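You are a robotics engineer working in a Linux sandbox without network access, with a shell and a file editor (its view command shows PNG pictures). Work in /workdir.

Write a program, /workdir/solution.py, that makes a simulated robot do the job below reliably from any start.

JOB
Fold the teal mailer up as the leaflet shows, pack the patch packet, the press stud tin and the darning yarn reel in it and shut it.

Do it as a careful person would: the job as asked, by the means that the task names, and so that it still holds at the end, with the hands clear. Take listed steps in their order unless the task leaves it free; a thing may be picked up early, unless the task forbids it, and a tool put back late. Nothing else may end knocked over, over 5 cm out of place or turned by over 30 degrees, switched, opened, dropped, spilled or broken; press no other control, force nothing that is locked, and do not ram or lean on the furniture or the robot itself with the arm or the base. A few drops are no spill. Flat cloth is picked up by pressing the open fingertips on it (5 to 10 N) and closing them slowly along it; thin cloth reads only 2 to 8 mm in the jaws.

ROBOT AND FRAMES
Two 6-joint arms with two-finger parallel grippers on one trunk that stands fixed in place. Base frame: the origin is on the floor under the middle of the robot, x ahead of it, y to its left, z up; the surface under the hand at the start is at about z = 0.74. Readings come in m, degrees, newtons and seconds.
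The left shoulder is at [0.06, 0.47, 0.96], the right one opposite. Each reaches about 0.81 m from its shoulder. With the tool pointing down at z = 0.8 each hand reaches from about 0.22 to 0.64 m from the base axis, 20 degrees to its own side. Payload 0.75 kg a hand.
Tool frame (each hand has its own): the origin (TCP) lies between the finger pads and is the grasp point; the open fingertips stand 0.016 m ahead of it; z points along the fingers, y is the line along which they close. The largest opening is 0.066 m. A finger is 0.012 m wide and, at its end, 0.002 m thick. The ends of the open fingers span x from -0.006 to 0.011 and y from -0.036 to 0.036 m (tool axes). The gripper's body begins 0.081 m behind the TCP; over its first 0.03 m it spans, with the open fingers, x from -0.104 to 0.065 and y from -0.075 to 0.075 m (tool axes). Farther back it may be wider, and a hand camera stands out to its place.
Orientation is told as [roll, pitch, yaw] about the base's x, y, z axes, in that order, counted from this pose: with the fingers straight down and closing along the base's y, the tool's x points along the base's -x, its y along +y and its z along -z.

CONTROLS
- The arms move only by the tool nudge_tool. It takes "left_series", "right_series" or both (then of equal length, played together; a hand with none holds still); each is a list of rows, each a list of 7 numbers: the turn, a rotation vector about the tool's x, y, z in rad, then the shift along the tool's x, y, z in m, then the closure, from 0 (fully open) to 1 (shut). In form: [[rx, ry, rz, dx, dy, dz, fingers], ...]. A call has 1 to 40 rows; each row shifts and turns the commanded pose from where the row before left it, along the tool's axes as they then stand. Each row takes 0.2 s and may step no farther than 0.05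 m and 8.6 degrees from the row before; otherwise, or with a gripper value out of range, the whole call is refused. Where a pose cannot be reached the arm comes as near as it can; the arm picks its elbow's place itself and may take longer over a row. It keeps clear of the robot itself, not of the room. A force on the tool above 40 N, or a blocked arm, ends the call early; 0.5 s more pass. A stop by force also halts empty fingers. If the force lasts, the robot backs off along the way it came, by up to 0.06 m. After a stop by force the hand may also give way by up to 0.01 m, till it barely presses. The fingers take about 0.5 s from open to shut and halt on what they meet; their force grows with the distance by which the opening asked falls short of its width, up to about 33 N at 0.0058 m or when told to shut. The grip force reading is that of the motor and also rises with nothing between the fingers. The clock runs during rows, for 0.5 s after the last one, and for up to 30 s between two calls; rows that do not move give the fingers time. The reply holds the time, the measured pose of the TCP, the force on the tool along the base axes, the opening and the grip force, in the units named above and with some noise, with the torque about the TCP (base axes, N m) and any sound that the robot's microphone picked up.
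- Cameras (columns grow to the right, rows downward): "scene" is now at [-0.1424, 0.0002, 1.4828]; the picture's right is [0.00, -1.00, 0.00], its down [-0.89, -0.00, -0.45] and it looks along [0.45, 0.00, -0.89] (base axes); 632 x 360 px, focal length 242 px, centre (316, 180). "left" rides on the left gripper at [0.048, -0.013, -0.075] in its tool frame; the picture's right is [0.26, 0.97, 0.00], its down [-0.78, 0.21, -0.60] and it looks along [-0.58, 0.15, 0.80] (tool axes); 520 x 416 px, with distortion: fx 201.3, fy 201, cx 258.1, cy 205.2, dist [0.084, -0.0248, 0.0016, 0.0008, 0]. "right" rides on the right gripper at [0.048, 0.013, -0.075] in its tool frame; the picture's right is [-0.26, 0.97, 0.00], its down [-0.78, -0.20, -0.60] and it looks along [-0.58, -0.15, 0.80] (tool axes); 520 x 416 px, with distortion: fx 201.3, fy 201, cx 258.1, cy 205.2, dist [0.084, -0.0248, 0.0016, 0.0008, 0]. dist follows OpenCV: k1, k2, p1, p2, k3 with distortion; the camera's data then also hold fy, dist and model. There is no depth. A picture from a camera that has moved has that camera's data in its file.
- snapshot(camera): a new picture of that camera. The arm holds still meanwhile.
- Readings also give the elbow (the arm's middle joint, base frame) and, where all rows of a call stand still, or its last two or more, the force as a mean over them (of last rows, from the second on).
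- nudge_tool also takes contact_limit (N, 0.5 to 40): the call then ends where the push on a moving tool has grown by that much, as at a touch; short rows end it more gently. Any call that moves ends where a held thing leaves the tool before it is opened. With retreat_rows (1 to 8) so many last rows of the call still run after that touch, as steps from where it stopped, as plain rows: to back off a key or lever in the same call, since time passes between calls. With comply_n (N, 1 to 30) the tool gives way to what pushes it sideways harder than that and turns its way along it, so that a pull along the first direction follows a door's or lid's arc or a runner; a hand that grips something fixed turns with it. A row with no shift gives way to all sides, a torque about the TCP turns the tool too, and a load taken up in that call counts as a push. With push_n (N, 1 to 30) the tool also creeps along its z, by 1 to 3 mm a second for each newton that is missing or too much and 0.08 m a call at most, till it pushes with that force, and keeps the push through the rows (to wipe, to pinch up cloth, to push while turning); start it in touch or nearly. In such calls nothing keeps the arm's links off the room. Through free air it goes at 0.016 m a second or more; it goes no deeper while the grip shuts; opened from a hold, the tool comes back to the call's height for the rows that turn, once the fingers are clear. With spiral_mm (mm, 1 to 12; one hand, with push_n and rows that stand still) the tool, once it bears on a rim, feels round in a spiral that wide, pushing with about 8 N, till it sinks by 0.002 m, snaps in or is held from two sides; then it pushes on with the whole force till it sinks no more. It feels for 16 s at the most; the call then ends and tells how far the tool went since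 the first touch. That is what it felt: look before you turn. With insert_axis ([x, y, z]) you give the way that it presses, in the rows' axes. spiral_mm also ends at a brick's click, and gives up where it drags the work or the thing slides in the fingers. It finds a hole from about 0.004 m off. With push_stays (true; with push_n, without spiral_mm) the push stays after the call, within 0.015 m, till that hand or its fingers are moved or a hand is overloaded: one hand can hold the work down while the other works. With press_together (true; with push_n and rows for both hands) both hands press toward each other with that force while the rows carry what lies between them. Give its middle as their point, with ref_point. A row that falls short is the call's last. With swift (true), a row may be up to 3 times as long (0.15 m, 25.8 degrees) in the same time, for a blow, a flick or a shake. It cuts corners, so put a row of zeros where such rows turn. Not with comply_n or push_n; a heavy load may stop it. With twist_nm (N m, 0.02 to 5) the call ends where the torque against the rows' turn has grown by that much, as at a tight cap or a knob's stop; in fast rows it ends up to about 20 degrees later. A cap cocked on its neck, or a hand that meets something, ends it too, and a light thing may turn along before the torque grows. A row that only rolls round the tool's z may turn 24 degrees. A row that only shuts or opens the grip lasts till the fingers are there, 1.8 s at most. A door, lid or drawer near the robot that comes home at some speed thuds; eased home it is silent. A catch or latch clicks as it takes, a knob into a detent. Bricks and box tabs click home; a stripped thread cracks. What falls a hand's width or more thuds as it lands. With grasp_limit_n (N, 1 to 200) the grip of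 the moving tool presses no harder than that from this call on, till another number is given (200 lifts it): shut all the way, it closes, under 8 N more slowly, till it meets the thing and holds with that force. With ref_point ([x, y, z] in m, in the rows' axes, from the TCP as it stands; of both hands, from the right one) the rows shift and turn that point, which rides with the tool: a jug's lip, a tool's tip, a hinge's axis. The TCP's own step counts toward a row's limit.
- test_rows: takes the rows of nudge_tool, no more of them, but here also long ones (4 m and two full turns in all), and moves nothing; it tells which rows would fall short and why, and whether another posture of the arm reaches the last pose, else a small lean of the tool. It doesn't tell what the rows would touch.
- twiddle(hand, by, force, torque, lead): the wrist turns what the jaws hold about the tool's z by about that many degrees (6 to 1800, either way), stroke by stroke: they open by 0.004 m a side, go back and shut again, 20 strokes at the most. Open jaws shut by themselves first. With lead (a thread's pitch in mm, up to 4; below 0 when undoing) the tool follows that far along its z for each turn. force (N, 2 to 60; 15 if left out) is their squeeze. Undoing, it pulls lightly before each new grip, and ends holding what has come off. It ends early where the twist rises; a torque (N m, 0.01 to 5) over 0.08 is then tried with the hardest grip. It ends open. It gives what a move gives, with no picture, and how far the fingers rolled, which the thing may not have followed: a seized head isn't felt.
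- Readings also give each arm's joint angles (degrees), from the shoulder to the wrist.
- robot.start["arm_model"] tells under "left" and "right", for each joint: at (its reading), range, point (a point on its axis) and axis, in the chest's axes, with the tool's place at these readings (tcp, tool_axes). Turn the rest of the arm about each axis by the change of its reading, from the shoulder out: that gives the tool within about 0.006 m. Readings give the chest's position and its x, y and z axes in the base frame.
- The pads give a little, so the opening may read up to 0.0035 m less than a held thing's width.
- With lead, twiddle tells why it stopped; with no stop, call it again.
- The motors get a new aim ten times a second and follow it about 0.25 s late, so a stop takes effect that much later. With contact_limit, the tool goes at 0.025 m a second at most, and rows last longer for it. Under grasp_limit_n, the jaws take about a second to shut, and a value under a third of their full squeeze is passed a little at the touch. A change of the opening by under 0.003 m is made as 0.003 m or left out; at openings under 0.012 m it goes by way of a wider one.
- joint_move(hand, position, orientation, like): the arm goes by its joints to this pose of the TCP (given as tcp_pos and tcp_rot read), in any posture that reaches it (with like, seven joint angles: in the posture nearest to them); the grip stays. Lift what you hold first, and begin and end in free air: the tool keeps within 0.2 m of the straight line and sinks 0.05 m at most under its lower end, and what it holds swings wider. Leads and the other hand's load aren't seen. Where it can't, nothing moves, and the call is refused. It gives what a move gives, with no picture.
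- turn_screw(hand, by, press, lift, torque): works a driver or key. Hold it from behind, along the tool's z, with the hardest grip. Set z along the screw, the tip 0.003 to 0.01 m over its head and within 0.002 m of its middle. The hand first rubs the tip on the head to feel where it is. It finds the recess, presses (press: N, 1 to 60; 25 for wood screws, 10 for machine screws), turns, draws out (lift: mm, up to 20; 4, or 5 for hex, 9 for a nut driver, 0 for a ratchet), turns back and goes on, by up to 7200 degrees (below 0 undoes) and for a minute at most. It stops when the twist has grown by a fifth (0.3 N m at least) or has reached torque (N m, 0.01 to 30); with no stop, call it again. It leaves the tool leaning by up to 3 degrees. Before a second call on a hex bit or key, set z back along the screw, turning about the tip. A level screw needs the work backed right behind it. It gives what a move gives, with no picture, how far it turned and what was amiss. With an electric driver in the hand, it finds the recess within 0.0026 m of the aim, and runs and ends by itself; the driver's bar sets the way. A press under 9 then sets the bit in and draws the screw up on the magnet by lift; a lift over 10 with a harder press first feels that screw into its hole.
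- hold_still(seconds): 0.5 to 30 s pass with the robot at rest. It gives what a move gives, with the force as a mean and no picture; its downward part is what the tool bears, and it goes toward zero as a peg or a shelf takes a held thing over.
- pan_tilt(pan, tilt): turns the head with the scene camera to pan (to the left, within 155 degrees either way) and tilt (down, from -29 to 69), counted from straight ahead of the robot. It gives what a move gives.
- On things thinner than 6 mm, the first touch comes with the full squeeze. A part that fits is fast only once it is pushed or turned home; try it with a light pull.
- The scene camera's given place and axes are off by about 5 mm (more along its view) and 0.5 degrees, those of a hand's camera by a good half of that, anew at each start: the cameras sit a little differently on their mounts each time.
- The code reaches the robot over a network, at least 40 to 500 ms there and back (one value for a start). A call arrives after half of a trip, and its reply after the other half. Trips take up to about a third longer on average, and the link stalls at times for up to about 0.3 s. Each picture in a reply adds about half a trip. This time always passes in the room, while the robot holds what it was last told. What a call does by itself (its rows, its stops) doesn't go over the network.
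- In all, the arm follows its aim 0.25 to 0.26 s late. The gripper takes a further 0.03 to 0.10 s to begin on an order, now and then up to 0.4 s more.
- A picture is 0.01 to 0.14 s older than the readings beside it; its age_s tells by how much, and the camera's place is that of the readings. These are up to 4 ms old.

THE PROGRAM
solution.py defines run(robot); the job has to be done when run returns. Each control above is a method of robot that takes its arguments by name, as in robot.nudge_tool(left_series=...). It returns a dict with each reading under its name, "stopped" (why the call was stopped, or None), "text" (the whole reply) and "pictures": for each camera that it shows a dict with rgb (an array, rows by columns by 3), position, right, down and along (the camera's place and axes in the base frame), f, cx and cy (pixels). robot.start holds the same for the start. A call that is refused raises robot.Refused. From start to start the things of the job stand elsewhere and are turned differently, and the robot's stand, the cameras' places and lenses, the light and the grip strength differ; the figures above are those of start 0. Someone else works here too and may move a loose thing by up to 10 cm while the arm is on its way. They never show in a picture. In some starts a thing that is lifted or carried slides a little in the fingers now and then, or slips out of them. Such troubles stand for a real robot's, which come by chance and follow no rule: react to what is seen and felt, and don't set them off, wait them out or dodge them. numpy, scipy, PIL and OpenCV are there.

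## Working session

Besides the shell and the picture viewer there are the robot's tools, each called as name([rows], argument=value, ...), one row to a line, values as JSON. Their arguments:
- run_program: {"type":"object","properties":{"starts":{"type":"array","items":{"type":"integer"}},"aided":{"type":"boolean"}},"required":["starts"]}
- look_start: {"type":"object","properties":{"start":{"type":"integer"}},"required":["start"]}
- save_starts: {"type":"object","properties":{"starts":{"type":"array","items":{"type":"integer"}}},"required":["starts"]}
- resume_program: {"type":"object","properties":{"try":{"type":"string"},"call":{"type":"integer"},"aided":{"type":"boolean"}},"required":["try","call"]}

Start 0 reads:
t: 0.0
left_tcp_pos: [0.3535, 0.0258, 0.993]
left_tcp_rot: [0.7, 0.4, -0.1]
left_ft_force: [-0.4, 1.0, -0.6]
left_moment: [-0.01, 0.01, -0.04]
left_finger_gap: 0.066
left_grip_force: 0.1
left_joint angles: [56.5, 39.8, 0.0, 42.5, 0.0, 98.6, 56.4]
left_elbow: [0.191, 0.2722, 1.152]
right_tcp_pos: [0.4037, -0.2741, 1.0152]
right_tcp_rot: [-0.4, 0.5, 0.0]
right_ft_force: [-0.1, 0.0, 0.9]
right_moment: [0.01, 0.03, 0.02]
right_finger_gap: 0.066
right_grip_force: 0.1
right_joint angles: [29.8, 7.9, 0.0, 88.7, -0.1, 84.1, 29.6]
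right_elbow: [0.1471, -0.4199, 1.249]
chest position: [-0.0001, -0.0001, 0.9601]
chest axes: [[1.0, -0.0004, 0.0], [0.0004, 1.0, 0.0], [0.0, 0.0, 1.0]]
head pan, tilt: [0.2, 63.1]
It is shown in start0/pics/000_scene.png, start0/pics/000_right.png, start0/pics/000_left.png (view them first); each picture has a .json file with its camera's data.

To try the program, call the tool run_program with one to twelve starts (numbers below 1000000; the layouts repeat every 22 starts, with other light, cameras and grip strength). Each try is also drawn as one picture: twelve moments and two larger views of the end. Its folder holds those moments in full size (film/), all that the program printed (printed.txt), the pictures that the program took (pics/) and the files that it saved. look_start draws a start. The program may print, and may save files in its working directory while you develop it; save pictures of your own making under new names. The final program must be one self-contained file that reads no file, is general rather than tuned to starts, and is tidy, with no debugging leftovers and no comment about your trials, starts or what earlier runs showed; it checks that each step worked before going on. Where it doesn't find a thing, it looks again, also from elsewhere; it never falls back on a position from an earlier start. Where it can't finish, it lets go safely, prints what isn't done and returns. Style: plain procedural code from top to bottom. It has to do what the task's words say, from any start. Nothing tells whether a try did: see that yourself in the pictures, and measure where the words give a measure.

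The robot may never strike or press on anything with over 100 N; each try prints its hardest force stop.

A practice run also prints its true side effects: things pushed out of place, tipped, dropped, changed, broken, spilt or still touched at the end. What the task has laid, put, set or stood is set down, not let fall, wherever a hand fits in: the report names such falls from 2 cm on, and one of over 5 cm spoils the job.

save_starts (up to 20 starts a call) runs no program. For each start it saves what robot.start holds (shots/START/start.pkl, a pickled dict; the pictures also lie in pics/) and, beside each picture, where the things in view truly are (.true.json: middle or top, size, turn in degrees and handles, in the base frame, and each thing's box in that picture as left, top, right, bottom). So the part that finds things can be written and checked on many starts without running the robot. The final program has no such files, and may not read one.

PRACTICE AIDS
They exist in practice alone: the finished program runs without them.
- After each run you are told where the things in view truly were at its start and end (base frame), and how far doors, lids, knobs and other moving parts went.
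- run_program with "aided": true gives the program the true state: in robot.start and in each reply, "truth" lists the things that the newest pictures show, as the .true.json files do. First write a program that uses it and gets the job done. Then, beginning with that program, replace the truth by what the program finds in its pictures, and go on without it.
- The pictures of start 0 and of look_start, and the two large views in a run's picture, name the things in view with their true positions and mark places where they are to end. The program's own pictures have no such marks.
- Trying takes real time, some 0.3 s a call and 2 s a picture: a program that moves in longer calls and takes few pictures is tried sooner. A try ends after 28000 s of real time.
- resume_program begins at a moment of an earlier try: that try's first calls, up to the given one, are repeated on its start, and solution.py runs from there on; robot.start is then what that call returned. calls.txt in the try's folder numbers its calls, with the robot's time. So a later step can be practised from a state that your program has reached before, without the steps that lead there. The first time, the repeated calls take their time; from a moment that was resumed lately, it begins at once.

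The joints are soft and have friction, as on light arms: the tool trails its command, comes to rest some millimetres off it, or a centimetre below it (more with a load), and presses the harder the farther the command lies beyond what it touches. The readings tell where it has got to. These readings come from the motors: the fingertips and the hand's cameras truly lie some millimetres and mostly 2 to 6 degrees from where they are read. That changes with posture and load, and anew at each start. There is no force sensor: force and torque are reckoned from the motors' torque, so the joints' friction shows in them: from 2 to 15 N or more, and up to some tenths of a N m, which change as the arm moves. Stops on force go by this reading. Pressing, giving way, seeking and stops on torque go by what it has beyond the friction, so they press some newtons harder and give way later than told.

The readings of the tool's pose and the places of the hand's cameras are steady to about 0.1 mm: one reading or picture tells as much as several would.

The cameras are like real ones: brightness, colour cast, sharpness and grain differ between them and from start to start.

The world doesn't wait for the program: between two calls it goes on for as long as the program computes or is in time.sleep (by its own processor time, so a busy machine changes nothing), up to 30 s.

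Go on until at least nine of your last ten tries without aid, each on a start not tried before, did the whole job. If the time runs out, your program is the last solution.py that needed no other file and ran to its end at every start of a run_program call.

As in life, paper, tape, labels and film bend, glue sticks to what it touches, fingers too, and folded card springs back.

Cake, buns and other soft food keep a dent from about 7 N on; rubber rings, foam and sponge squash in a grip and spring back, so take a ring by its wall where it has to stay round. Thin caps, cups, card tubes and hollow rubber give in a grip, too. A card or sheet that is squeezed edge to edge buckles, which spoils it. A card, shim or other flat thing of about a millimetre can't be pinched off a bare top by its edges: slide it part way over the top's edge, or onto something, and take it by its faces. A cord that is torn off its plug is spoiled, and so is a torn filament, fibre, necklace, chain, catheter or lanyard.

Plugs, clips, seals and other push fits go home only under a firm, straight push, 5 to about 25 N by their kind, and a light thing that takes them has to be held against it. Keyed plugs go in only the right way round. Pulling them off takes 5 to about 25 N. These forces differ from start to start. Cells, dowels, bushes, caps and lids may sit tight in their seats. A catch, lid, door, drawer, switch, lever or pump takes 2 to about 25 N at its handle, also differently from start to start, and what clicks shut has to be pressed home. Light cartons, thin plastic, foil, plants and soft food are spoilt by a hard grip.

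```bash
cd /workdir; ls -laR . | head -50; cat start0/pics/*.json; nproc; free -g; python3 -c "import cv2, numpy, scipy; print(cv2.__version__, numpy.__version__, scipy.__version__)"
```

```text
.:
total 16
drwxr-xr-x  4 agent agent 4096 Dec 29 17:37 .
drwxr-xr-x 22 root  root  4096 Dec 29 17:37 ..
drwxr-xr-x  2 agent agent 4096 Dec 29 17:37 pics
drwxr-xr-x  3 agent agent 4096 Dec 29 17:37 start0

./pics:
total 8
drwxr-xr-x 2 agent agent 4096 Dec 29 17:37 .
drwxr-xr-x 4 agent agent 4096 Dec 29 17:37 ..

./start0:
total 12
drwxr-xr-x 3 agent agent 4096 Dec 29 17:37 .
drwxr-xr-x 4 agent agent 4096 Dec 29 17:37 ..
drwxr-xr-x 2 agent agent 4096 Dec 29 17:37 pics

./start0/pics:
total 900
drwxr-xr-x 2 agent agent   4096 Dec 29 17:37 .
drwxr-xr-x 3 agent agent   4096 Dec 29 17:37 ..
-rw-r--r-- 1 agent agent    274 Jan  1  1970 000_left.json
-rw-r--r-- 1 agent agent 283336 Jan  1  1970 000_left.png
-rw-r--r-- 1 agent agent    276 Jan  1  1970 000_right.json
-rw-r--r-- 1 agent agent 292814 Jan  1  1970 000_right.png
-rw-r--r-- 1 agent agent    194 Jan  1  1970 000_scene.json
-rw-r--r-- 1 agent agent 317497 Jan  1  1970 000_scene.png
{"position": [0.3063, 0.0113, 1.0678], "right": [-0.2548, 0.967, 0.0132], "down": [0.7797, 0.1973, 0.5943], "along": [0.5719, 0.1617, -0.8042], "f": 201.3, "cx": 258.1, "cy": 205.2, "fy": 201.0, "dist": [0.084, -0.0248, 0.0016, 0.0008, 0], "model": "radial", "age_s": 0.034}{"position": [0.3564, -0.2612, 1.0898], "right": [0.2547, 0.967, -0.0087], "down": [0.7806, -0.2003, 0.592], "along": [0.5707, -0.1576, -0.8059], "f": 201.3, "cx": 258.1, "cy": 205.2, "fy": 201.0, "dist": [0.084, -0.0248, 0.0016, 0.0008, 0], "model": "radial", "age_s": 0.037}{"position": [-0.1424, 0.0002, 1.4828], "right": [0.0025, -1.0, 0.0], "down": [-0.892, -0.0023, -0.4521], "along":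 [0.4521, 0.0012, -0.892], "f": 242.3, "cx": 316.0, "cy": 180.0, "age_s": 0.024}2
               total        used        free      shared  buff/cache   available
Mem:               3           0           3           0           0           3
Swap:              0           0           0
4.12.0 2.3.5 1.16.1
```

View /workdir/start0/pics/000_scene.png

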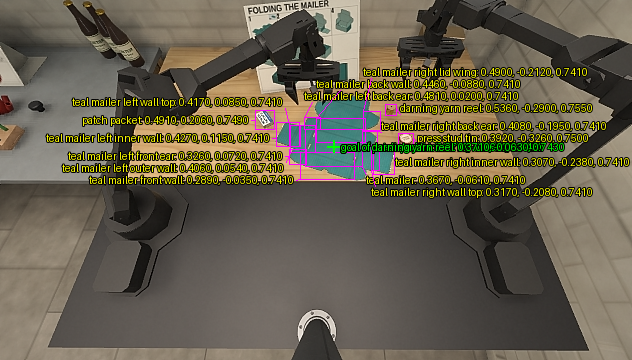

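View /workdir/start0/pics/000_right.png

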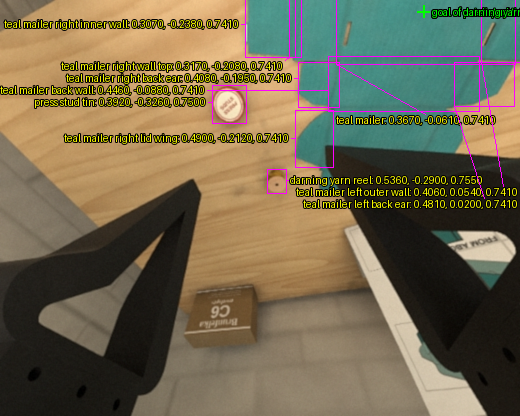

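View /workdir/start0/pics/000_left.png

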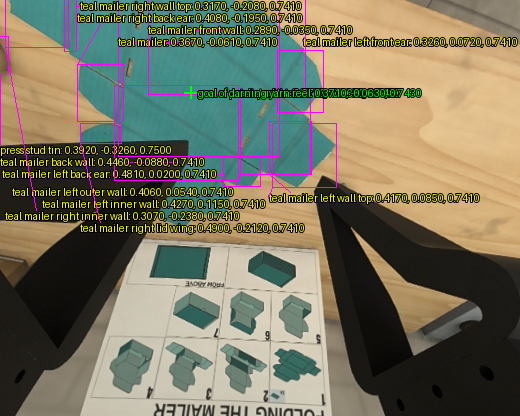

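save_starts(starts=[0,1,2,3,4,5,6,7,8,9,10,11,12,13,14,15,16,17,18,19])

```text
shots/0: start.pkl, pics/000_scene.true.json, pics/000_right.true.json, pics/000_left.true.json
shots/1: start.pkl, pics/000_scene.true.json, pics/000_right.true.json, pics/000_left.true.json
shots/2: start.pkl, pics/000_scene.true.json, pics/000_right.true.json, pics/000_left.true.json
shots/3: start.pkl, pics/000_scene.true.json, pics/000_right.true.json, pics/000_left.true.json
shots/4: start.pkl, pics/000_scene.true.json, pics/000_right.true.json, pics/000_left.true.json
shots/5: start.pkl, pics/000_scene.true.json, pics/000_right.true.json, pics/000_left.true.json
shots/6: start.pkl, pics/000_scene.true.json, pics/000_right.true.json, pics/000_left.true.json
shots/7: start.pkl, pics/000_scene.true.json, pics/000_right.true.json, pics/000_left.true.json
shots/8: start.pkl, pics/000_scene.true.json, pics/000_right.true.json, pics/000_left.true.json
shots/9: start.pkl, pics/000_scene.true.json, pics/000_right.true.json, pics/000_left.true.json
shots/10: start.pkl, pics/000_scene.true.json, pics/000_right.true.json, pics/000_left.true.json
shots/11: start.pkl, pics/000_scene.true.json, pics/000_right.true.json, pics/000_left.true.json
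shots/12: start.pkl, pics/000_scene.true.json, pics/000_right.true.json, pics/000_left.true.json
shots/13: start.pkl, pics/000_scene.true.json, pics/000_right.true.json, pics/000_left.true.json
shots/14: start.pkl, pics/000_scene.true.json, pics/000_right.true.json, pics/000_left.true.json
shots/15: start.pkl, pics/000_scene.true.json, pics/000_right.true.json, pics/000_left.true.json
shots/16: start.pkl, pics/000_scene.true.json, pics/000_right.true.json, pics/000_left.true.json
shots/17: start.pkl, pics/000_scene.true.json, pics/000_right.true.json, pics/000_left.true.json
shots/18: start.pkl, pics/000_scene.true.json, pics/000_right.true.json, pics/000_left.true.json
shots/19: start.pkl, pics/000_scene.true.json, pics/000_right.true.json, pics/000_left.true.json
```

look_start(start=1)

```text
t: 0.0
left_tcp_pos: [0.2775, 0.0842, 1.0516]
left_tcp_rot: [0.6, 0.3, -0.2]
left_ft_force: [0.4, 0.1, -0.8]
left_moment: [-0.01, 0.02, 0.01]
left_finger_gap: 0.0659
left_grip_force: 0.1
left_joint angles: [60.6, 17.3, 0.0, 68.4, 0.0, 95.0, 60.4]
left_elbow: [0.1321, 0.3429, 1.229]
right_tcp_pos: [0.3696, -0.1959, 1.0405]
right_tcp_rot: [-0.4, 0.5, 0.2]
right_ft_force: [0.2, -1.0, -0.3]
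right_moment: [-0.06, 0.02, 0.03]
right_finger_gap: 0.0659
right_grip_force: 0.0
right_joint angles: [41.5, 11.0, 0.0, 79.5, 0.0, 90.1, 41.2]
right_elbow: [0.147, -0.3929, 1.243]
chest position: [-0.0001, -0.0, 0.9601]
chest axes: [[1.0, -0.0004, 0.0], [0.0004, 1.0, 0.0], [0.0, 0.0, 1.0]]
head pan, tilt: [-16.1, 51.4]
pictures: runs/002_start1/pics/000_scene.png, runs/002_start1/pics/000_right.png, runs/002_start1/pics/000_left.png
```

```bash
cd /workdir; ls shots/0 shots/0/pics runs/*; cat shots/0/pics/000_scene.true.json | python3 -m json.tool --compact | fold -w 4000; python3 -c "
import pickle
d=pickle.load(open('shots/0/start.pkl','rb'))
for k,v in d.items():
    if k!='pictures': print(k, repr(v))
for k,v in d['pictures'].items(): print(k, {a:(b if a!='rgb' else b.shape) for a,b in v.items()})
"
```

```text
runs/002_start1:
pics

shots/0:
pics
start.pkl

shots/0/pics:
000_left.json
000_left.png
000_left.true.json
000_right.json
000_right.png
000_right.true.json
000_scene.json
000_scene.png
000_scene.true.json
{"time_s":0.0,"things":[{"name":"teal mailer","centre":[0.367,-0.061,0.741],"size":[0.186,0.108,0.003],"yaw":-109.0,"tilt":0,"foot_top_z":[0.74,0.743],"box":[305,129,362,166]},{"name":"patch packet","centre":[0.491,0.206,0.749],"size":[0.07,0.044,0.018],"yaw":33.0,"tilt":0,"foot_top_z":[0.74,0.758],"box":[255,110,274,129]},{"name":"teal mailer inside","top":[0.371,-0.063,0.743],"size":[0.142,0.081],"yaw":-109.0},{"name":"press stud tin","centre":[0.392,-0.326,0.75],"size":[0.048,0.048,0.02],"yaw":-70.0,"tilt":0,"foot_top_z":[0.74,0.76],"box":[398,133,413,147]},{"name":"darning yarn reel","centre":[0.536,-0.29,0.755],"size":[0.034,0.034,0.03],"yaw":-91.0,"tilt":0,"foot_top_z":[0.74,0.77],"box":[385,104,396,115]},{"name":"teal mailer left front ear","centre":[0.326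,0.072,0.741],"handles":[[0.336,0.088,0.741]],"moves":"turns","axis":[0.95,-0.32,0.0],"pivot":[0.317,0.051,0.741],"now":-0.0,"shut_open":[90.0,0.0],"box":[289,149,306,164]},{"name":"teal mailer left outer wall","centre":[0.406,0.054,0.741],"moves":"turns","axis":[0.95,-0.32,0.0],"pivot":[0.397,0.027,0.741],"now":-0.0,"shut_open":[90.0,0.0],"box":[290,125,315,152]},{"name":"teal mailer front wall","centre":[0.289,-0.035,0.741],"moves":"turns","axis":[0.32,0.95,0.0],"pivot":[0.316,-0.044,0.741],"now":0.0,"shut_open":[90.0,0.0],"box":[300,152,354,179]},{"name":"teal mailer left wall top","centre":[0.417,0.085,0.741],"moves":"turns","axis":[0.95,-0.32,0.0],"pivot":[0.416,0.082,0.741],"now":0.0,"shut_open":[90.0,0.0],"box":[289,125,300,146]},{"name":"teal mailer left inner wall","centre":[0.427,0.115,0.741],"handles":[[0.434,0.135,0.741]],"moves":"turns","axis":[0.95,-0.32,0.0],"pivot":[0.418,0.088,0.741],"now":0.0,"shut_open":[90.0,0.0],"box":[276,122,299,146]},{"name":"teal mailer left back ear","centre":[0.481,0.02,0.741],"handles":[[0.483,0.038,0.741]],"moves":"turns","axis":[0.95,-0.32,0.0],"pivot":[0.475,-0.003,0.741],"now":0.0,"shut_open":[90.0,0.0],"box":[304,117,320,129]},{"name":"teal mailer right back ear","centre":[0.408,-0.195,0.741],"handles":[[0.398,-0.211,0.741]],"moves":"turns","axis":[-0.95,0.32,0.0],"pivot":[0.417,-0.174,0.741],"now":0.0,"shut_open":[90.0,0.0],"box":[362,131,377,145]},{"name":"teal mailer back wall","centre":[0.446,-0.088,0.741],"moves":"turns","axis":[-0.32,-0.95,0.0],"pivot":[0.418,-0.079,0.741],"now":-0.0,"shut_open":[90.0,0.0],"box":[316,118,365,142]},{"name":"teal mailer right inner wall","centre":[0.307,-0.238,0.741],"handles":[[0.3,-0.258,0.741]],"moves":"turns","axis":[-0.95,0.32,0.0],"pivot":[0.316,-0.211,0.741],"now":0.0,"shut_open":[90.0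,0.0],"box":[373,147,394,174]},{"name":"teal mailer right lid wing","centre":[0.49,-0.212,0.741],"handles":[[0.494,-0.235,0.741]],"moves":"turns","axis":[-0.95,0.32,0.0],"pivot":[0.495,-0.192,0.741],"now":0.0,"shut_open":[90.0,0.0],"box":[363,111,380,130]},{"name":"teal mailer right wall top","centre":[0.317,-0.208,0.741],"moves":"turns","axis":[-0.95,0.32,0.0],"pivot":[0.318,-0.205,0.741],"now":0.0,"shut_open":[90.0,0.0],"box":[371,147,379,170]}]}
stopped None
text 't: 0.0\nleft_tcp_pos: [0.3535, 0.0258, 0.993]\nleft_tcp_rot: [0.7, 0.4, -0.1]\nleft_ft_force: [-0.4, 1.0, -0.6]\nleft_moment: [-0.01, 0.01, -0.04]\nleft_finger_gap: 0.066\nleft_grip_force: 0.1\nleft_joint angles: [56.5, 39.8, 0.0, 42.5, 0.0, 98.6, 56.4]\nleft_elbow: [0.191, 0.2722, 1.152]\nright_tcp_pos: [0.4037, -0.2741, 1.0152]\nright_tcp_rot: [-0.4, 0.5, 0.0]\nright_ft_force: [-0.1, 0.0, 0.9]\nright_moment: [0.01, 0.03, 0.02]\nright_finger_gap: 0.066\nright_grip_force: 0.1\nright_joint angles: [29.8, 7.9, 0.0, 88.7, -0.1, 84.1, 29.6]\nright_elbow: [0.1471, -0.4199, 1.249]\nchest position: [-0.0001, -0.0001, 0.9601]\nchest axes: [[1.0, -0.0004, 0.0], [0.0004, 1.0, 0.0], [0.0, 0.0, 1.0]]\nhead pan, tilt: [0.2, 63.1]'
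t 0.0
left_tcp_pos [0.3535, 0.0258, 0.993]
left_tcp_rot [0.7, 0.4, -0.1]
left_ft_force [-0.4, 1.0, -0.6]
left_moment [-0.01, 0.01, -0.04]
left_finger_gap 0.066
left_grip_force 0.1
left_joint angles [56.5, 39.8, 0.0, 42.5, 0.0, 98.6, 56.4]
left_elbow [0.191, 0.2722, 1.152]
right_tcp_pos [0.4037, -0.2741, 1.0152]
right_tcp_rot [-0.4, 0.5, 0.0]
right_ft_force [-0.1, 0.0, 0.9]
right_moment [0.01, 0.03, 0.02]
right_finger_gap 0.066
right_grip_force 0.1
right_joint angles [29.8, 7.9, 0.0, 88.7, -0.1, 84.1, 29.6]
right_elbow [0.1471, -0.4199, 1.249]
chest position [-0.0001, -0.0001, 0.9601]
chest axes [[1.0, -0.0004, 0.0], [0.0004, 1.0, 0.0], [0.0, 0.0, 1.0]]
head pan, tilt [0.2, 63.1]
arm_model {'left': {'at': [56.54, 39.77, 0.0, 42.51, 0.0, 98.58, 56.44], 'range': [[-175.0, 175.0], [-104.0, 70.0], [0.0, 0.0], [2.0, 178.0], [-175.0, 175.0], [-105.0, 126.0], [-175.0, 175.0]], 'point': [[0.06, 0.47, -0.048], [0.06, 0.47, 0.0], [0.06, 0.47, 0.0], [0.191, 0.2717, 0.1925], [0.3003, 0.1063, 0.2193], [0.3549, 0.0237, 0.2328], [0.3541, 0.025, 0.128]], 'axis': [[0.0, 0.0, -1.0], [0.8343, 0.5513, 0.0], [0.0, 0.0, 0.0], [0.8343, 0.5513, 0.0], [-0.5463, 0.8268, -0.1343], [0.8343, 0.5513, -0.0001], [0.0083, -0.0124, 0.9999]], 'slides': [False, False, False, False, False, False, False], 'tcp': [0.3533, 0.0261, 0.033], 'tool_axes': [[-1.0, 0.001, 0.0075], [0.0011, 0.9999, 0.0124], [-0.0075, 0.0124, -0.9999]]}, 'right': {'at': [29.75, 7.86, 0.0, 88.69, -0.06, 84.13, 29.64], 'range': [[-175.0, 175.0], [-104.0, 70.0], [0.0, 0.0], [2.0, 178.0], [-175.0, 175.0], [-105.0, 126.0], [-175.0, 175.0]], 'point': [[0.06, -0.47, -0.0481], [0.06, -0.47, 0.0], [0.06, -0.47, 0.0], [0.1468, -0.4204, 0.289], [0.3193, -0.3218, 0.2662], [0.4056, -0.2725, 0.2548], [0.4045, -0.2732, 0.1501]], 'axis': [[0.0, 0.0, 1.0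], [-0.4963, 0.8682, 0.0], [0.0, 0.0, 0.0], [-0.4963, 0.8682, 0.0], [0.8625, 0.493, -0.114], [-0.4964, 0.8681, -0.001], [-0.0098, -0.0067, -0.9999]], 'slides': [False, False, False, False, False, False, False], 'tcp': [0.4037, -0.2738, 0.0551], 'tool_axes': [[-1.0, -0.0012, 0.009], [-0.0013, 1.0, -0.0067], [-0.009, -0.0067, -0.9999]]}}
scene {'position': array([-1.4240e-01,  2.0000e-04,  1.4828e+00]), 'right': array([ 0.0025, -1.    ,  0.    ]), 'down': array([-0.892 , -0.0023, -0.4521]), 'along': array([ 0.4521,  0.0012, -0.892 ]), 'f': 242.3, 'cx': 316.0, 'cy': 180.0, 'age_s': 0.024, 'rgb': (360, 632, 3)}
right {'position': array([ 0.3564, -0.2612,  1.0898]), 'right': array([ 0.2547,  0.967 , -0.0087]), 'down': array([ 0.7806, -0.2003,  0.592 ]), 'along': array([ 0.5707, -0.1576, -0.8059]), 'f': 201.3, 'cx': 258.1, 'cy': 205.2, 'fy': 201.0, 'dist': array([ 0.084 , -0.0248,  0.0016,  0.0008,  0.    ]), 'model': 'radial', 'age_s': 0.037, 'rgb': (416, 520, 3)}
left {'position': array([0.3063, 0.0113, 1.0678]), 'right': array([-0.2548,  0.967 ,  0.0132]), 'down': array([0.7797, 0.1973, 0.5943]), 'along': array([ 0.5719,  0.1617, -0.8042]), 'f': 201.3, 'cx': 258.1, 'cy': 205.2, 'fy': 201.0, 'dist': array([ 0.084 , -0.0248,  0.0016,  0.0008,  0.    ]), 'model': 'radial', 'age_s': 0.034, 'rgb': (416, 520, 3)}
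```

```bash
cd /workdir; mkdir -p v; python3 -c "
from PIL import Image
W,H=632,360
for n,r in enumerate([range(0,9),range(9,18)]):
    m=Image.new('RGB',(W*3,H*3))
    for i,s in enumerate(r):
        m.paste(Image.open(f'shots/{s}/pics/000_scene.png'),((i%3)*W,(i//3)*H))
    m.save(f'v/scenes{n}.png')
"
```

```text
(no output)
```

View /workdir/v/scenes0.png

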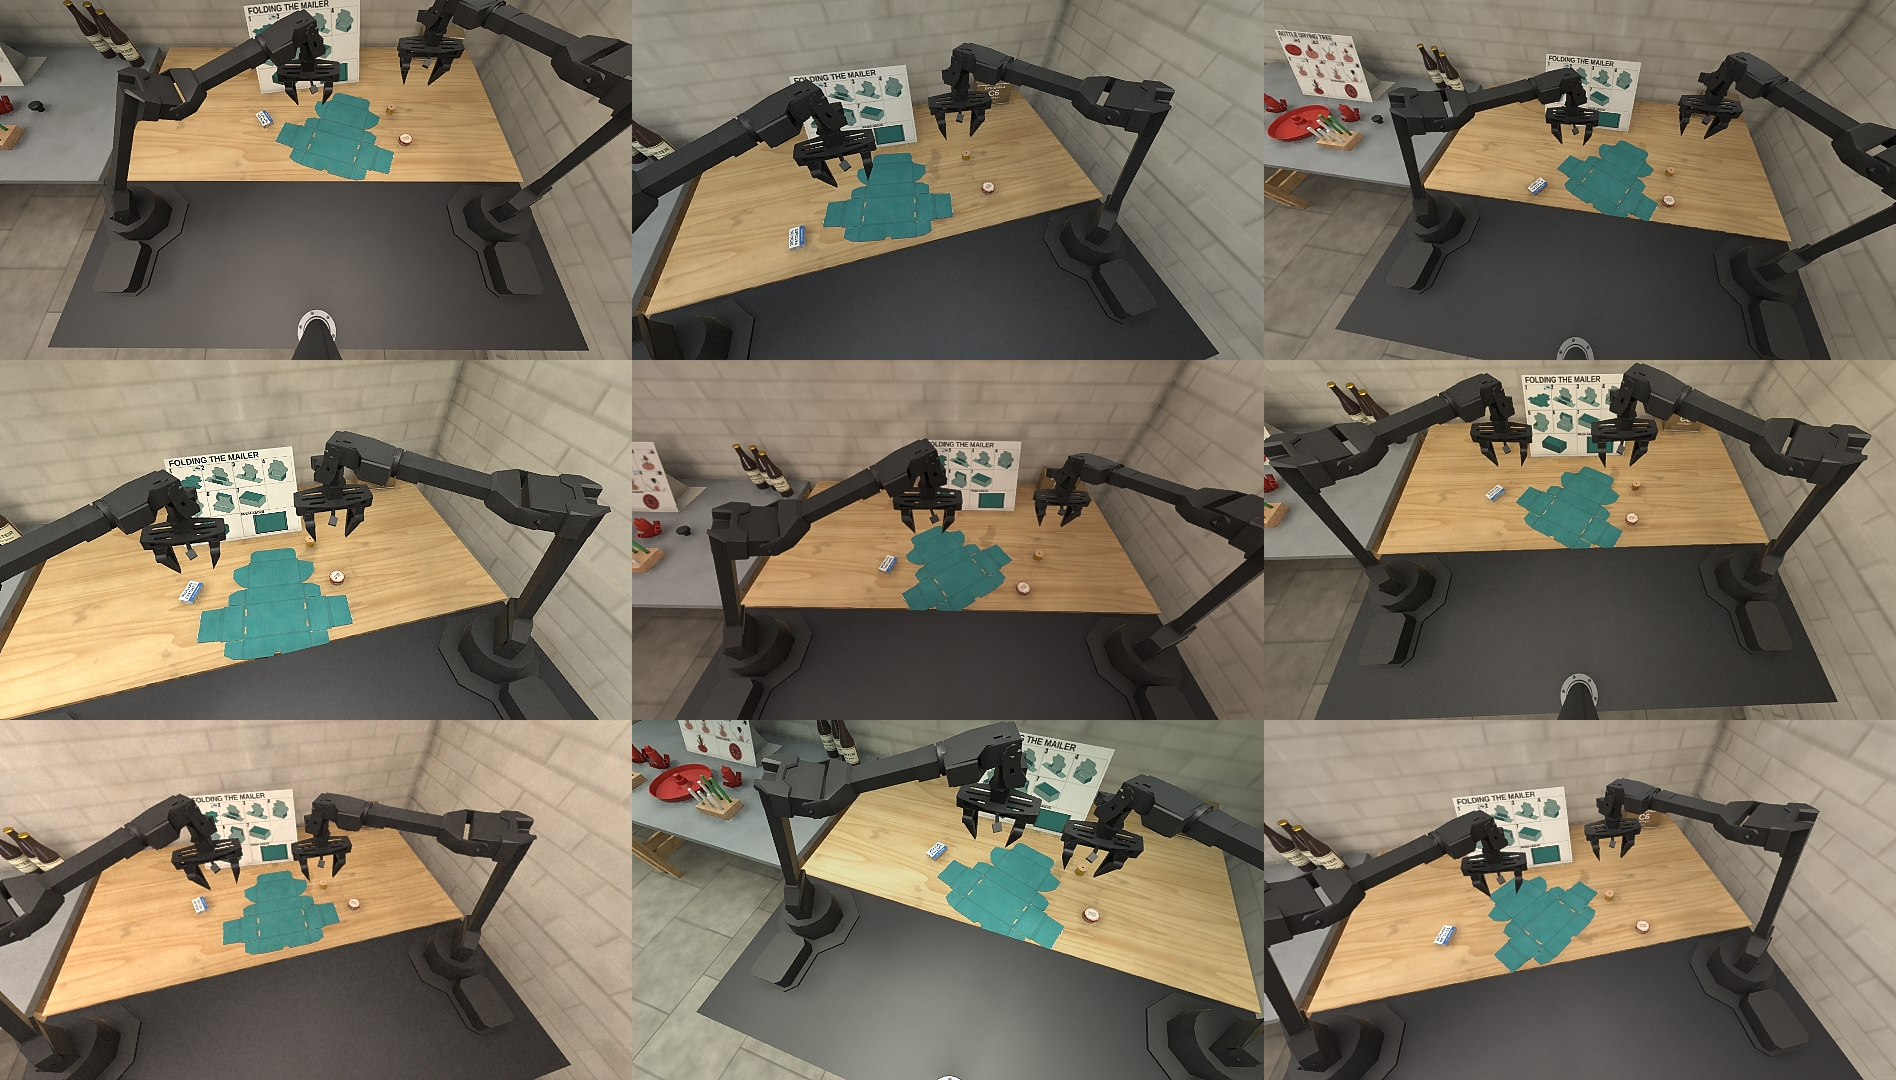

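```bash
cd /workdir; cat > tr.py <<'E'
import json,numpy as np,glob
allp={}
for s in range(20):
    T={}
    for c in ['scene','left','right']:
        for t in json.load(open(f'shots/{s}/pics/000_{c}.true.json'))['things']: T[t['name']]=t
    m=T['teal mailer']
    print(s,m['centre'],m['size'],m['yaw'],[ (T[k]['centre'],T[k]['size'],T[k]['yaw']) if k in T else None for k in ['patch packet','press stud tin','darning yarn reel']])
    a=np.radians(m['yaw']);R=np.array([[np.cos(a),np.sin(a),0],[-np.sin(a),np.cos(a),0],[0,0,1]])
    for k,t in T.items():
        if 'pivot' in t:
            allp.setdefault(k,[]).append(np.r_[R@(np.array(t['centre'])-m['centre']),R@(np.array(t['pivot'])-m['centre']),R@t['axis'],R@(np.array(t.get('handles',[t['centre']])[0])-m['centre']),t['shut_open']])
        elif k not in ['teal mailer','patch packet','press stud tin','darning yarn reel','teal mailer inside']: print('   ',t)
np.set_printoptions(precision=4,suppress=True,linewidth=200)
for k,v in sorted(allp.items()):
    v=np.array(v);print(k[12:].ljust(18),len(v),v.mean(0),v.std(0).max().round(4))
E
python3 tr.py
```

```text
0 [0.367, -0.061, 0.741] [0.186, 0.108, 0.003] -109.0 [([0.491, 0.206, 0.749], [0.07, 0.044, 0.018], 33.0), ([0.392, -0.326, 0.75], [0.048, 0.048, 0.02], -70.0), ([0.536, -0.29, 0.755], [0.034, 0.034, 0.03], -91.0)]
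1 [0.376, 0.039, 0.741] [0.186, 0.108, 0.003] -100.0 [([0.345, 0.331, 0.749], [0.07, 0.044, 0.018], 4.0), ([0.364, -0.319, 0.75], [0.048, 0.048, 0.02], -50.0), ([0.538, -0.291, 0.755], [0.034, 0.034, 0.03], -115.0)]
2 [0.352, -0.029, 0.741] [0.186, 0.108, 0.003] -116.0 [([0.298, 0.24, 0.749], [0.07, 0.044, 0.018], -32.0), ([0.314, -0.279, 0.75], [0.048, 0.048, 0.02], -78.0), ([0.455, -0.293, 0.755], [0.034, 0.034, 0.03], -68.0)]
3 [0.329, -0.014, 0.741] [0.186, 0.108, 0.003] -96.0 [([0.472, 0.223, 0.749], [0.07, 0.044, 0.018], -27.0), ([0.417, -0.222, 0.75], [0.048, 0.048, 0.02], -58.0), ([0.59, -0.176, 0.755], [0.034, 0.034, 0.03], -101.0)]
4 [0.355, -0.039, 0.741] [0.186, 0.108, 0.003] -57.0 [([0.396, 0.232, 0.749], [0.07, 0.044, 0.018], -19.0), ([0.302, -0.26, 0.75], [0.048, 0.048, 0.02], -53.0), ([0.446, -0.346, 0.755], [0.034, 0.034, 0.03], -65.0)]
5 [0.362, 0.029, 0.741] [0.186, 0.108, 0.003] -122.0 [([0.477, 0.318, 0.749], [0.07, 0.044, 0.018], -39.0), ([0.335, -0.216, 0.75], [0.048, 0.048, 0.02], -78.0), ([0.495, -0.253, 0.755], [0.034, 0.034, 0.03], -122.0)]
6 [0.371, -0.022, 0.741] [0.186, 0.108, 0.003] -92.0 [([0.523, 0.274, 0.749], [0.07, 0.044, 0.018], 18.0), ([0.378, -0.311, 0.75], [0.048, 0.048, 0.02], -125.0), ([0.505, -0.221, 0.755], [0.034, 0.034, 0.03], -123.0)]
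7 [0.335, 0.022, 0.741] [0.186, 0.108, 0.003] -109.0 [([0.462, 0.277, 0.749], [0.07, 0.044, 0.018], -20.0), ([0.37, -0.267, 0.75], [0.048, 0.048, 0.02], -89.0), ([0.539, -0.222, 0.755], [0.034, 0.034, 0.03], -57.0)]
8 [0.389, -0.011, 0.741] [0.186, 0.108, 0.003] -52.0 [([0.399, 0.347, 0.749], [0.07, 0.044, 0.018], -22.0), ([0.29, -0.32, 0.75], [0.048, 0.048, 0.02], -102.0), ([0.448, -0.245, 0.755], [0.034, 0.034, 0.03], -93.0)]
9 [0.392, -0.013, 0.741] [0.186, 0.108, 0.003] -88.0 [([0.471, 0.255, 0.749], [0.07, 0.044, 0.018], 14.0), ([0.294, -0.229, 0.75], [0.048, 0.048, 0.02], -127.0), ([0.562, -0.241, 0.755], [0.034, 0.034, 0.03], -114.0)]
10 [0.366, -0.017, 0.741] [0.186, 0.108, 0.003] -94.0 [([0.496, 0.297, 0.749], [0.07, 0.044, 0.018], -14.0), ([0.38, -0.352, 0.75], [0.048, 0.048, 0.02], -83.0), ([0.514, -0.235, 0.755], [0.034, 0.034, 0.03], -62.0)]
11 [0.352, -0.044, 0.741] [0.186, 0.108, 0.003] -81.0 [([0.424, 0.344, 0.749], [0.07, 0.044, 0.018], 31.0), ([0.365, -0.337, 0.75], [0.048, 0.048, 0.02], -115.0), ([0.434, -0.323, 0.755], [0.034, 0.034, 0.03], -104.0)]
12 [0.357, 0.033, 0.741] [0.186, 0.108, 0.003] -119.0 [([0.408, 0.314, 0.749], [0.07, 0.044, 0.018], -27.0), ([0.411, -0.224, 0.75], [0.048, 0.048, 0.02], -56.0), ([0.496, -0.321, 0.755], [0.034, 0.034, 0.03], -125.0)]
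13 [0.388, -0.088, 0.741] [0.186, 0.108, 0.003] -116.0 [([0.32, 0.172, 0.749], [0.07, 0.044, 0.018], -24.0), ([0.386, -0.326, 0.75], [0.048, 0.048, 0.02], -91.0), ([0.466, -0.327, 0.755], [0.034, 0.034, 0.03], -108.0)]
14 [0.319, -0.002, 0.741] [0.186, 0.108, 0.003] -103.0 [([0.366, 0.281, 0.749], [0.07, 0.044, 0.018], -36.0), ([0.385, -0.347, 0.75], [0.048, 0.048, 0.02], -53.0), ([0.54, -0.263, 0.755], [0.034, 0.034, 0.03], -99.0)]
15 [0.372, -0.063, 0.741] [0.186, 0.108, 0.003] -75.0 [([0.482, 0.271, 0.749], [0.07, 0.044, 0.018], 11.0), ([0.355, -0.325, 0.75], [0.048, 0.048, 0.02], -59.0), ([0.515, -0.267, 0.755], [0.034, 0.034, 0.03], -89.0)]
16 [0.339, 0.02, 0.741] [0.186, 0.108, 0.003] -108.0 [([0.384, 0.327, 0.749], [0.07, 0.044, 0.018], 25.0), ([0.373, -0.279, 0.75], [0.048, 0.048, 0.02], -112.0), ([0.561, -0.272, 0.755], [0.034, 0.034, 0.03], -58.0)]
17 [0.37, -0.042, 0.741] [0.186, 0.108, 0.003] -80.0 [([0.534, 0.172, 0.749], [0.07, 0.044, 0.018], -36.0), ([0.391, -0.327, 0.75], [0.048, 0.048, 0.02], -79.0), ([0.517, -0.311, 0.755], [0.034, 0.034, 0.03], -90.0)]
18 [0.342, -0.061, 0.741] [0.186, 0.108, 0.003] -64.0 [([0.413, 0.261, 0.749], [0.07, 0.044, 0.018], 28.0), ([0.337, -0.313, 0.75], [0.048, 0.048, 0.02], -102.0), ([0.446, -0.328, 0.755], [0.034, 0.034, 0.03], -97.0)]
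19 [0.324, 0.015, 0.741] [0.186, 0.108, 0.003] -100.0 [([0.342, 0.33, 0.749], [0.07, 0.044, 0.018], -9.0), ([0.439, -0.206, 0.75], [0.048, 0.048, 0.02], -56.0), ([0.512, -0.198, 0.755], [0.034, 0.034, 0.03], -82.0)]
back wall          11 [ 0.0002  0.0831  0.      0.0001  0.0541  0.      1.0001 -0.0028  0.      0.0002  0.0831  0.     90.      0.    ] 0.0049
front wall         17 [-0.0002 -0.0827  0.     -0.0001 -0.054   0.     -1.      0.0016  0.     -0.0002 -0.0827  0.     90.      0.    ] 0.0053
left back ear      13 [-0.1136  0.0817  0.     -0.0899  0.0836  0.      0.0003  0.9998  0.     -0.1319  0.0778  0.     90.      0.    ] 0.0051
left front ear     19 [-0.1136 -0.0814  0.     -0.0901 -0.0836  0.      0.0015  1.0001  0.     -0.132  -0.0775  0.     90.      0.    ] 0.0053
left inner wall    17 [-0.1865  0.0003  0.     -0.1581  0.0002  0.      0.0004  1.0004  0.     -0.2074  0.      0.     90.      0.    ] 0.0048
left lid wing      4 [-0.1028  0.165   0.     -0.0816  0.1627  0.      0.0043  0.9993  0.     -0.1227  0.1765  0.     90.      0.    ] 0.0031
left outer wall    20 [-0.1224  0.0002  0.     -0.0933  0.0003  0.      0.0014  1.0002  0.     -0.1224  0.0002  0.     90.      0.    ] 0.0052
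left wall top      18 [-0.1547  0.      0.     -0.1514  0.0002  0.      0.0007  1.0002  0.     -0.1547  0.      0.     90.      0.    ] 0.0049
lid                4 [ 0.0006  0.1641  0.      0.0006  0.1118  0.      1.0006 -0.0055  0.      0.0006  0.1641  0.     90.      0.    ] 0.004
right back ear     16 [ 0.1136  0.0815  0.      0.0899  0.0835  0.     -0.0007 -1.0004  0.      0.1321  0.0777  0.     90.      0.    ] 0.0053
right front ear    14 [ 0.1134 -0.0819  0.      0.0897 -0.0839  0.     -0.0025 -1.      0.      0.1317 -0.0779  0.     90.      0.    ] 0.005
right inner wall   19 [ 0.1866 -0.0002  0.      0.1581 -0.0002  0.     -0.0011 -1.0001  0.      0.2074 -0.0003  0.     90.      0.    ] 0.0051
right lid wing     12 [ 0.1036  0.1649  0.      0.0826  0.1627  0.     -0.0014 -1.001   0.      0.1235  0.1759  0.     90.      0.    ] 0.0053
right outer wall   17 [ 0.1224 -0.0003  0.      0.0934 -0.0002  0.     -0.0016 -1.0002  0.      0.1224 -0.0003  0.     90.      0.    ] 0.0051
right wall top     19 [ 0.1549 -0.0002  0.      0.1514 -0.0002  0.     -0.0011 -1.0001  0.      0.1549 -0.0002  0.     90.      0.    ] 0.0051
```

```bash
cd /workdir; python3 -c "
from PIL import Image
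m=Image.new('RGB',(520*4,416*3))
for i,s in enumerate(range(6)):
  for j,c in enumerate(['left','right']):
    k=i*2+j
    m.paste(Image.open(f'shots/{s}/pics/000_{c}.png').rotate(180),((k%4)*520,(k//4)*416))
m.save('v/h.png')
"
```

```text
(no output)
```

View /workdir/v/h.png

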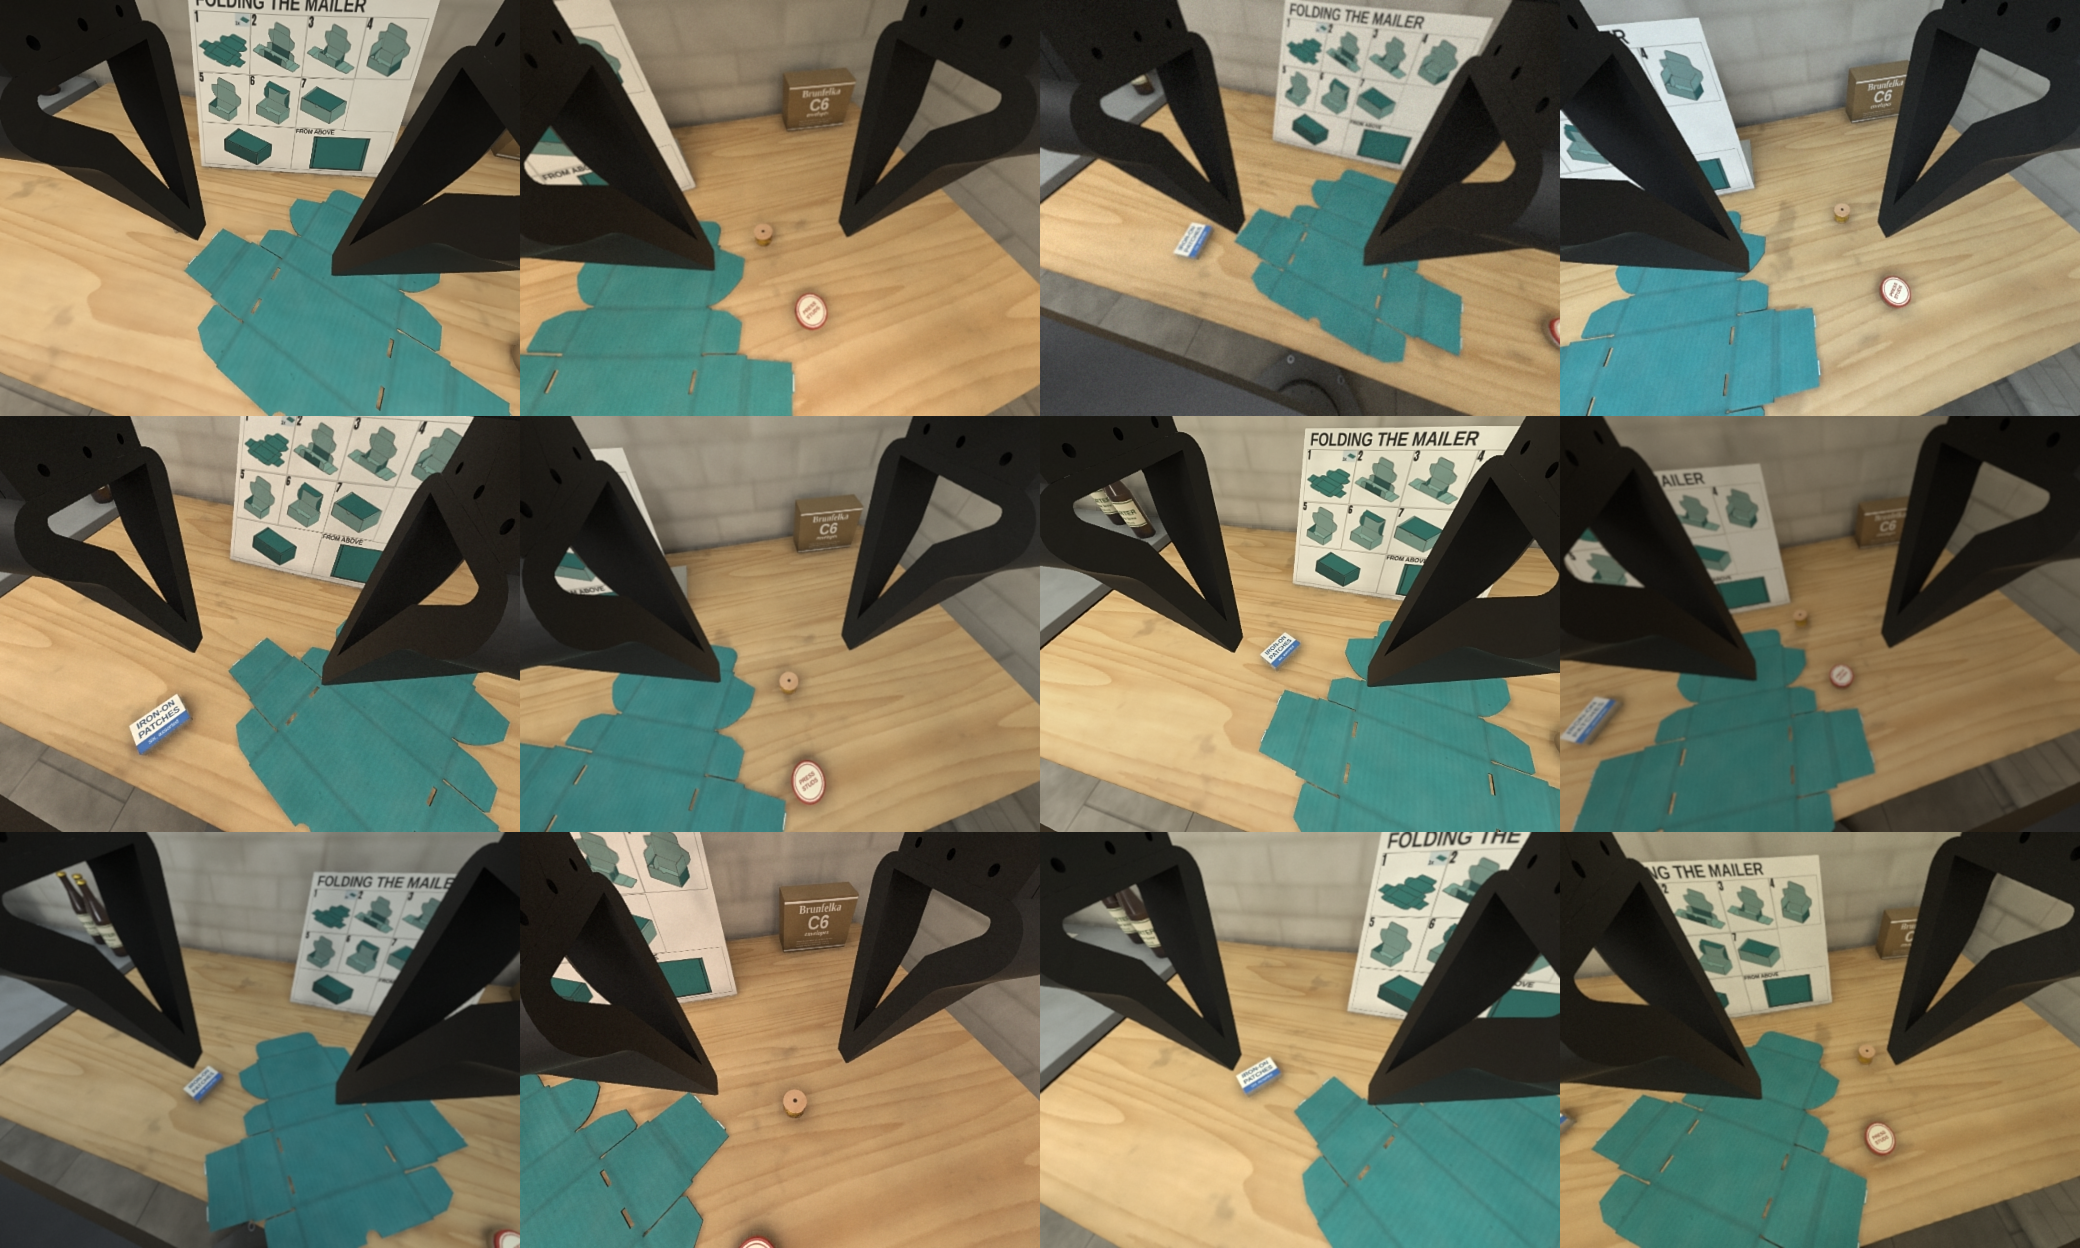

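```bash
cd /workdir; mkdir -p dev; cat > dev/lib0.py <<'E'
import numpy as np, cv2, pickle, time
from scipy.spatial.transform import Rotation as Rot
np.set_printoptions(precision=4, suppress=True, linewidth=200)
R0 = np.diag([-1.0, 1.0, -1.0])
HANDS = ("left", "right")
S = {}
def rpy(r, p, y):
    return Rot.from_euler("xyz", [r, p, y], degrees=True).as_matrix() @ R0
def read(h):
    r = S["last"]
    return np.array(r[h + "_tcp_pos"], float), rpy(*r[h + "_tcp_rot"])
def init(robot):
    S["robot"] = robot; S["last"] = robot.start
    S["cmd"] = {h: read(h) for h in HANDS}
    S["grip"] = {h: float(np.clip(1 - robot.start[h + "_finger_gap"] / 0.066, 0, 1)) for h in HANDS}
    S["log"] = []
def rows_for(h, way, n=None, step=0.03, turn=7.0):
    p, R = S["cmd"][h]; g = S["grip"][h]; out = []
    for w in way:
        p1, R1 = np.array(w[0], float), w[1]
        g1 = w[2] if len(w) > 2 and w[2] is not None else g
        rv = Rot.from_matrix(R.T @ R1).as_rotvec()
        k = max(1, int(np.ceil(max(np.linalg.norm(p1 - p) / step, np.degrees(np.linalg.norm(rv)) / turn))))
        d = (p1 - p) / k
        for i in range(k):
            out.append([*(rv / k), *(R.T @ d), g1])
            R = R @ Rot.from_rotvec(rv / k).as_matrix()
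        p, R, g = p1, R1, g1
    return out, (p, R), g
def show(tag=""):
    r = S["last"]
    for h in HANDS:
        p, R = read(h); pc, Rc = S["cmd"][h]
        print(tag, h[0], "t", r["t"], "p", p, "err", (p - pc) * 1000, "rerr", np.degrees(Rot.from_matrix(R @ Rc.T).as_rotvec()).round(1), "F", r[h + "_ft_force"], "gap", r[h + "_finger_gap"], "j", r[h + "_joint angles"], r["stopped"])
def move(left=None, right=None, step=0.03, turn=7.0, **kw):
    ser = {}
    for h, w in (("left", left), ("right", right)):
        if w is not None:
            ser[h], S["cmd"][h], S["grip"][h] = rows_for(h, w, step=step, turn=turn)
    n = max(len(v) for v in ser.values())
    for h in ser:
        ser[h] += [[0, 0, 0, 0, 0, 0, S["grip"][h]]] * (n - len(ser[h]))
    for i in range(0, n, 40):
        S["last"] = S["robot"].nudge_tool(**{h + "_series": [[float(x) for x in r] for r in v[i:i + 40]] for h, v in ser.items()}, **kw)
    return S["last"]
def snap(c):
    r = S["robot"].snapshot(camera=c)
    S["log"].append(r)
    return r["pictures"][c]
E
cat > dev/e1.py <<'E'
def run(robot):
    init(robot)
    print(robot.start.get("truth"))
    move(left=[([0.35,0.30,1.0],rpy(0,0,0))], right=[([0.40,-0.30,1.0],rpy(0,0,0))]); show()
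    print(S["last"].keys(), S["last"]["pictures"].keys()); print(S["last"]["text"])
    r=robot.pan_tilt(pan=0,tilt=45); print(r["text"]); print(r["pictures"].keys())
    snap("scene")
    move(left=[([0.52,0.04,0.98],rpy(0,-35,0))]); show()
    snap("left")
    move(left=[([0.60,0.08,0.93],rpy(0,-35,0))]); show()
    snap("left"); snap("scene")
    move(left=[([0.60,-0.03,0.93],rpy(0,-35,0))]); show()
    snap("left")
    move(left=[([0.40,0.0,0.95],rpy(0,0,0))]); show()
    move(left=[([0.36,0.0,0.90],rpy(0,30,0))]); show()
    snap("left")
    move(left=[([0.36,0.10,0.82],rpy(0,15,0))]); show()
    snap("left")
    move(left=[([0.36,0.10,0.82],rpy(0,15,0),1.0)]); show()
    snap("left")
    move(left=[([0.36,0.10,0.9],rpy(0,15,0),0.0),([0.35,0.30,1.0],rpy(0,0,0))], right=[([0.55,-0.12,0.88],rpy(0,20,0))]); show()
    snap("right"); snap("scene")
    print(S["log"][-1]["text"])
    pickle.dump(S["log"],open("log.pkl","wb"))
E
cat dev/lib0.py dev/e1.py > solution.py
```

```text
(no output)
```

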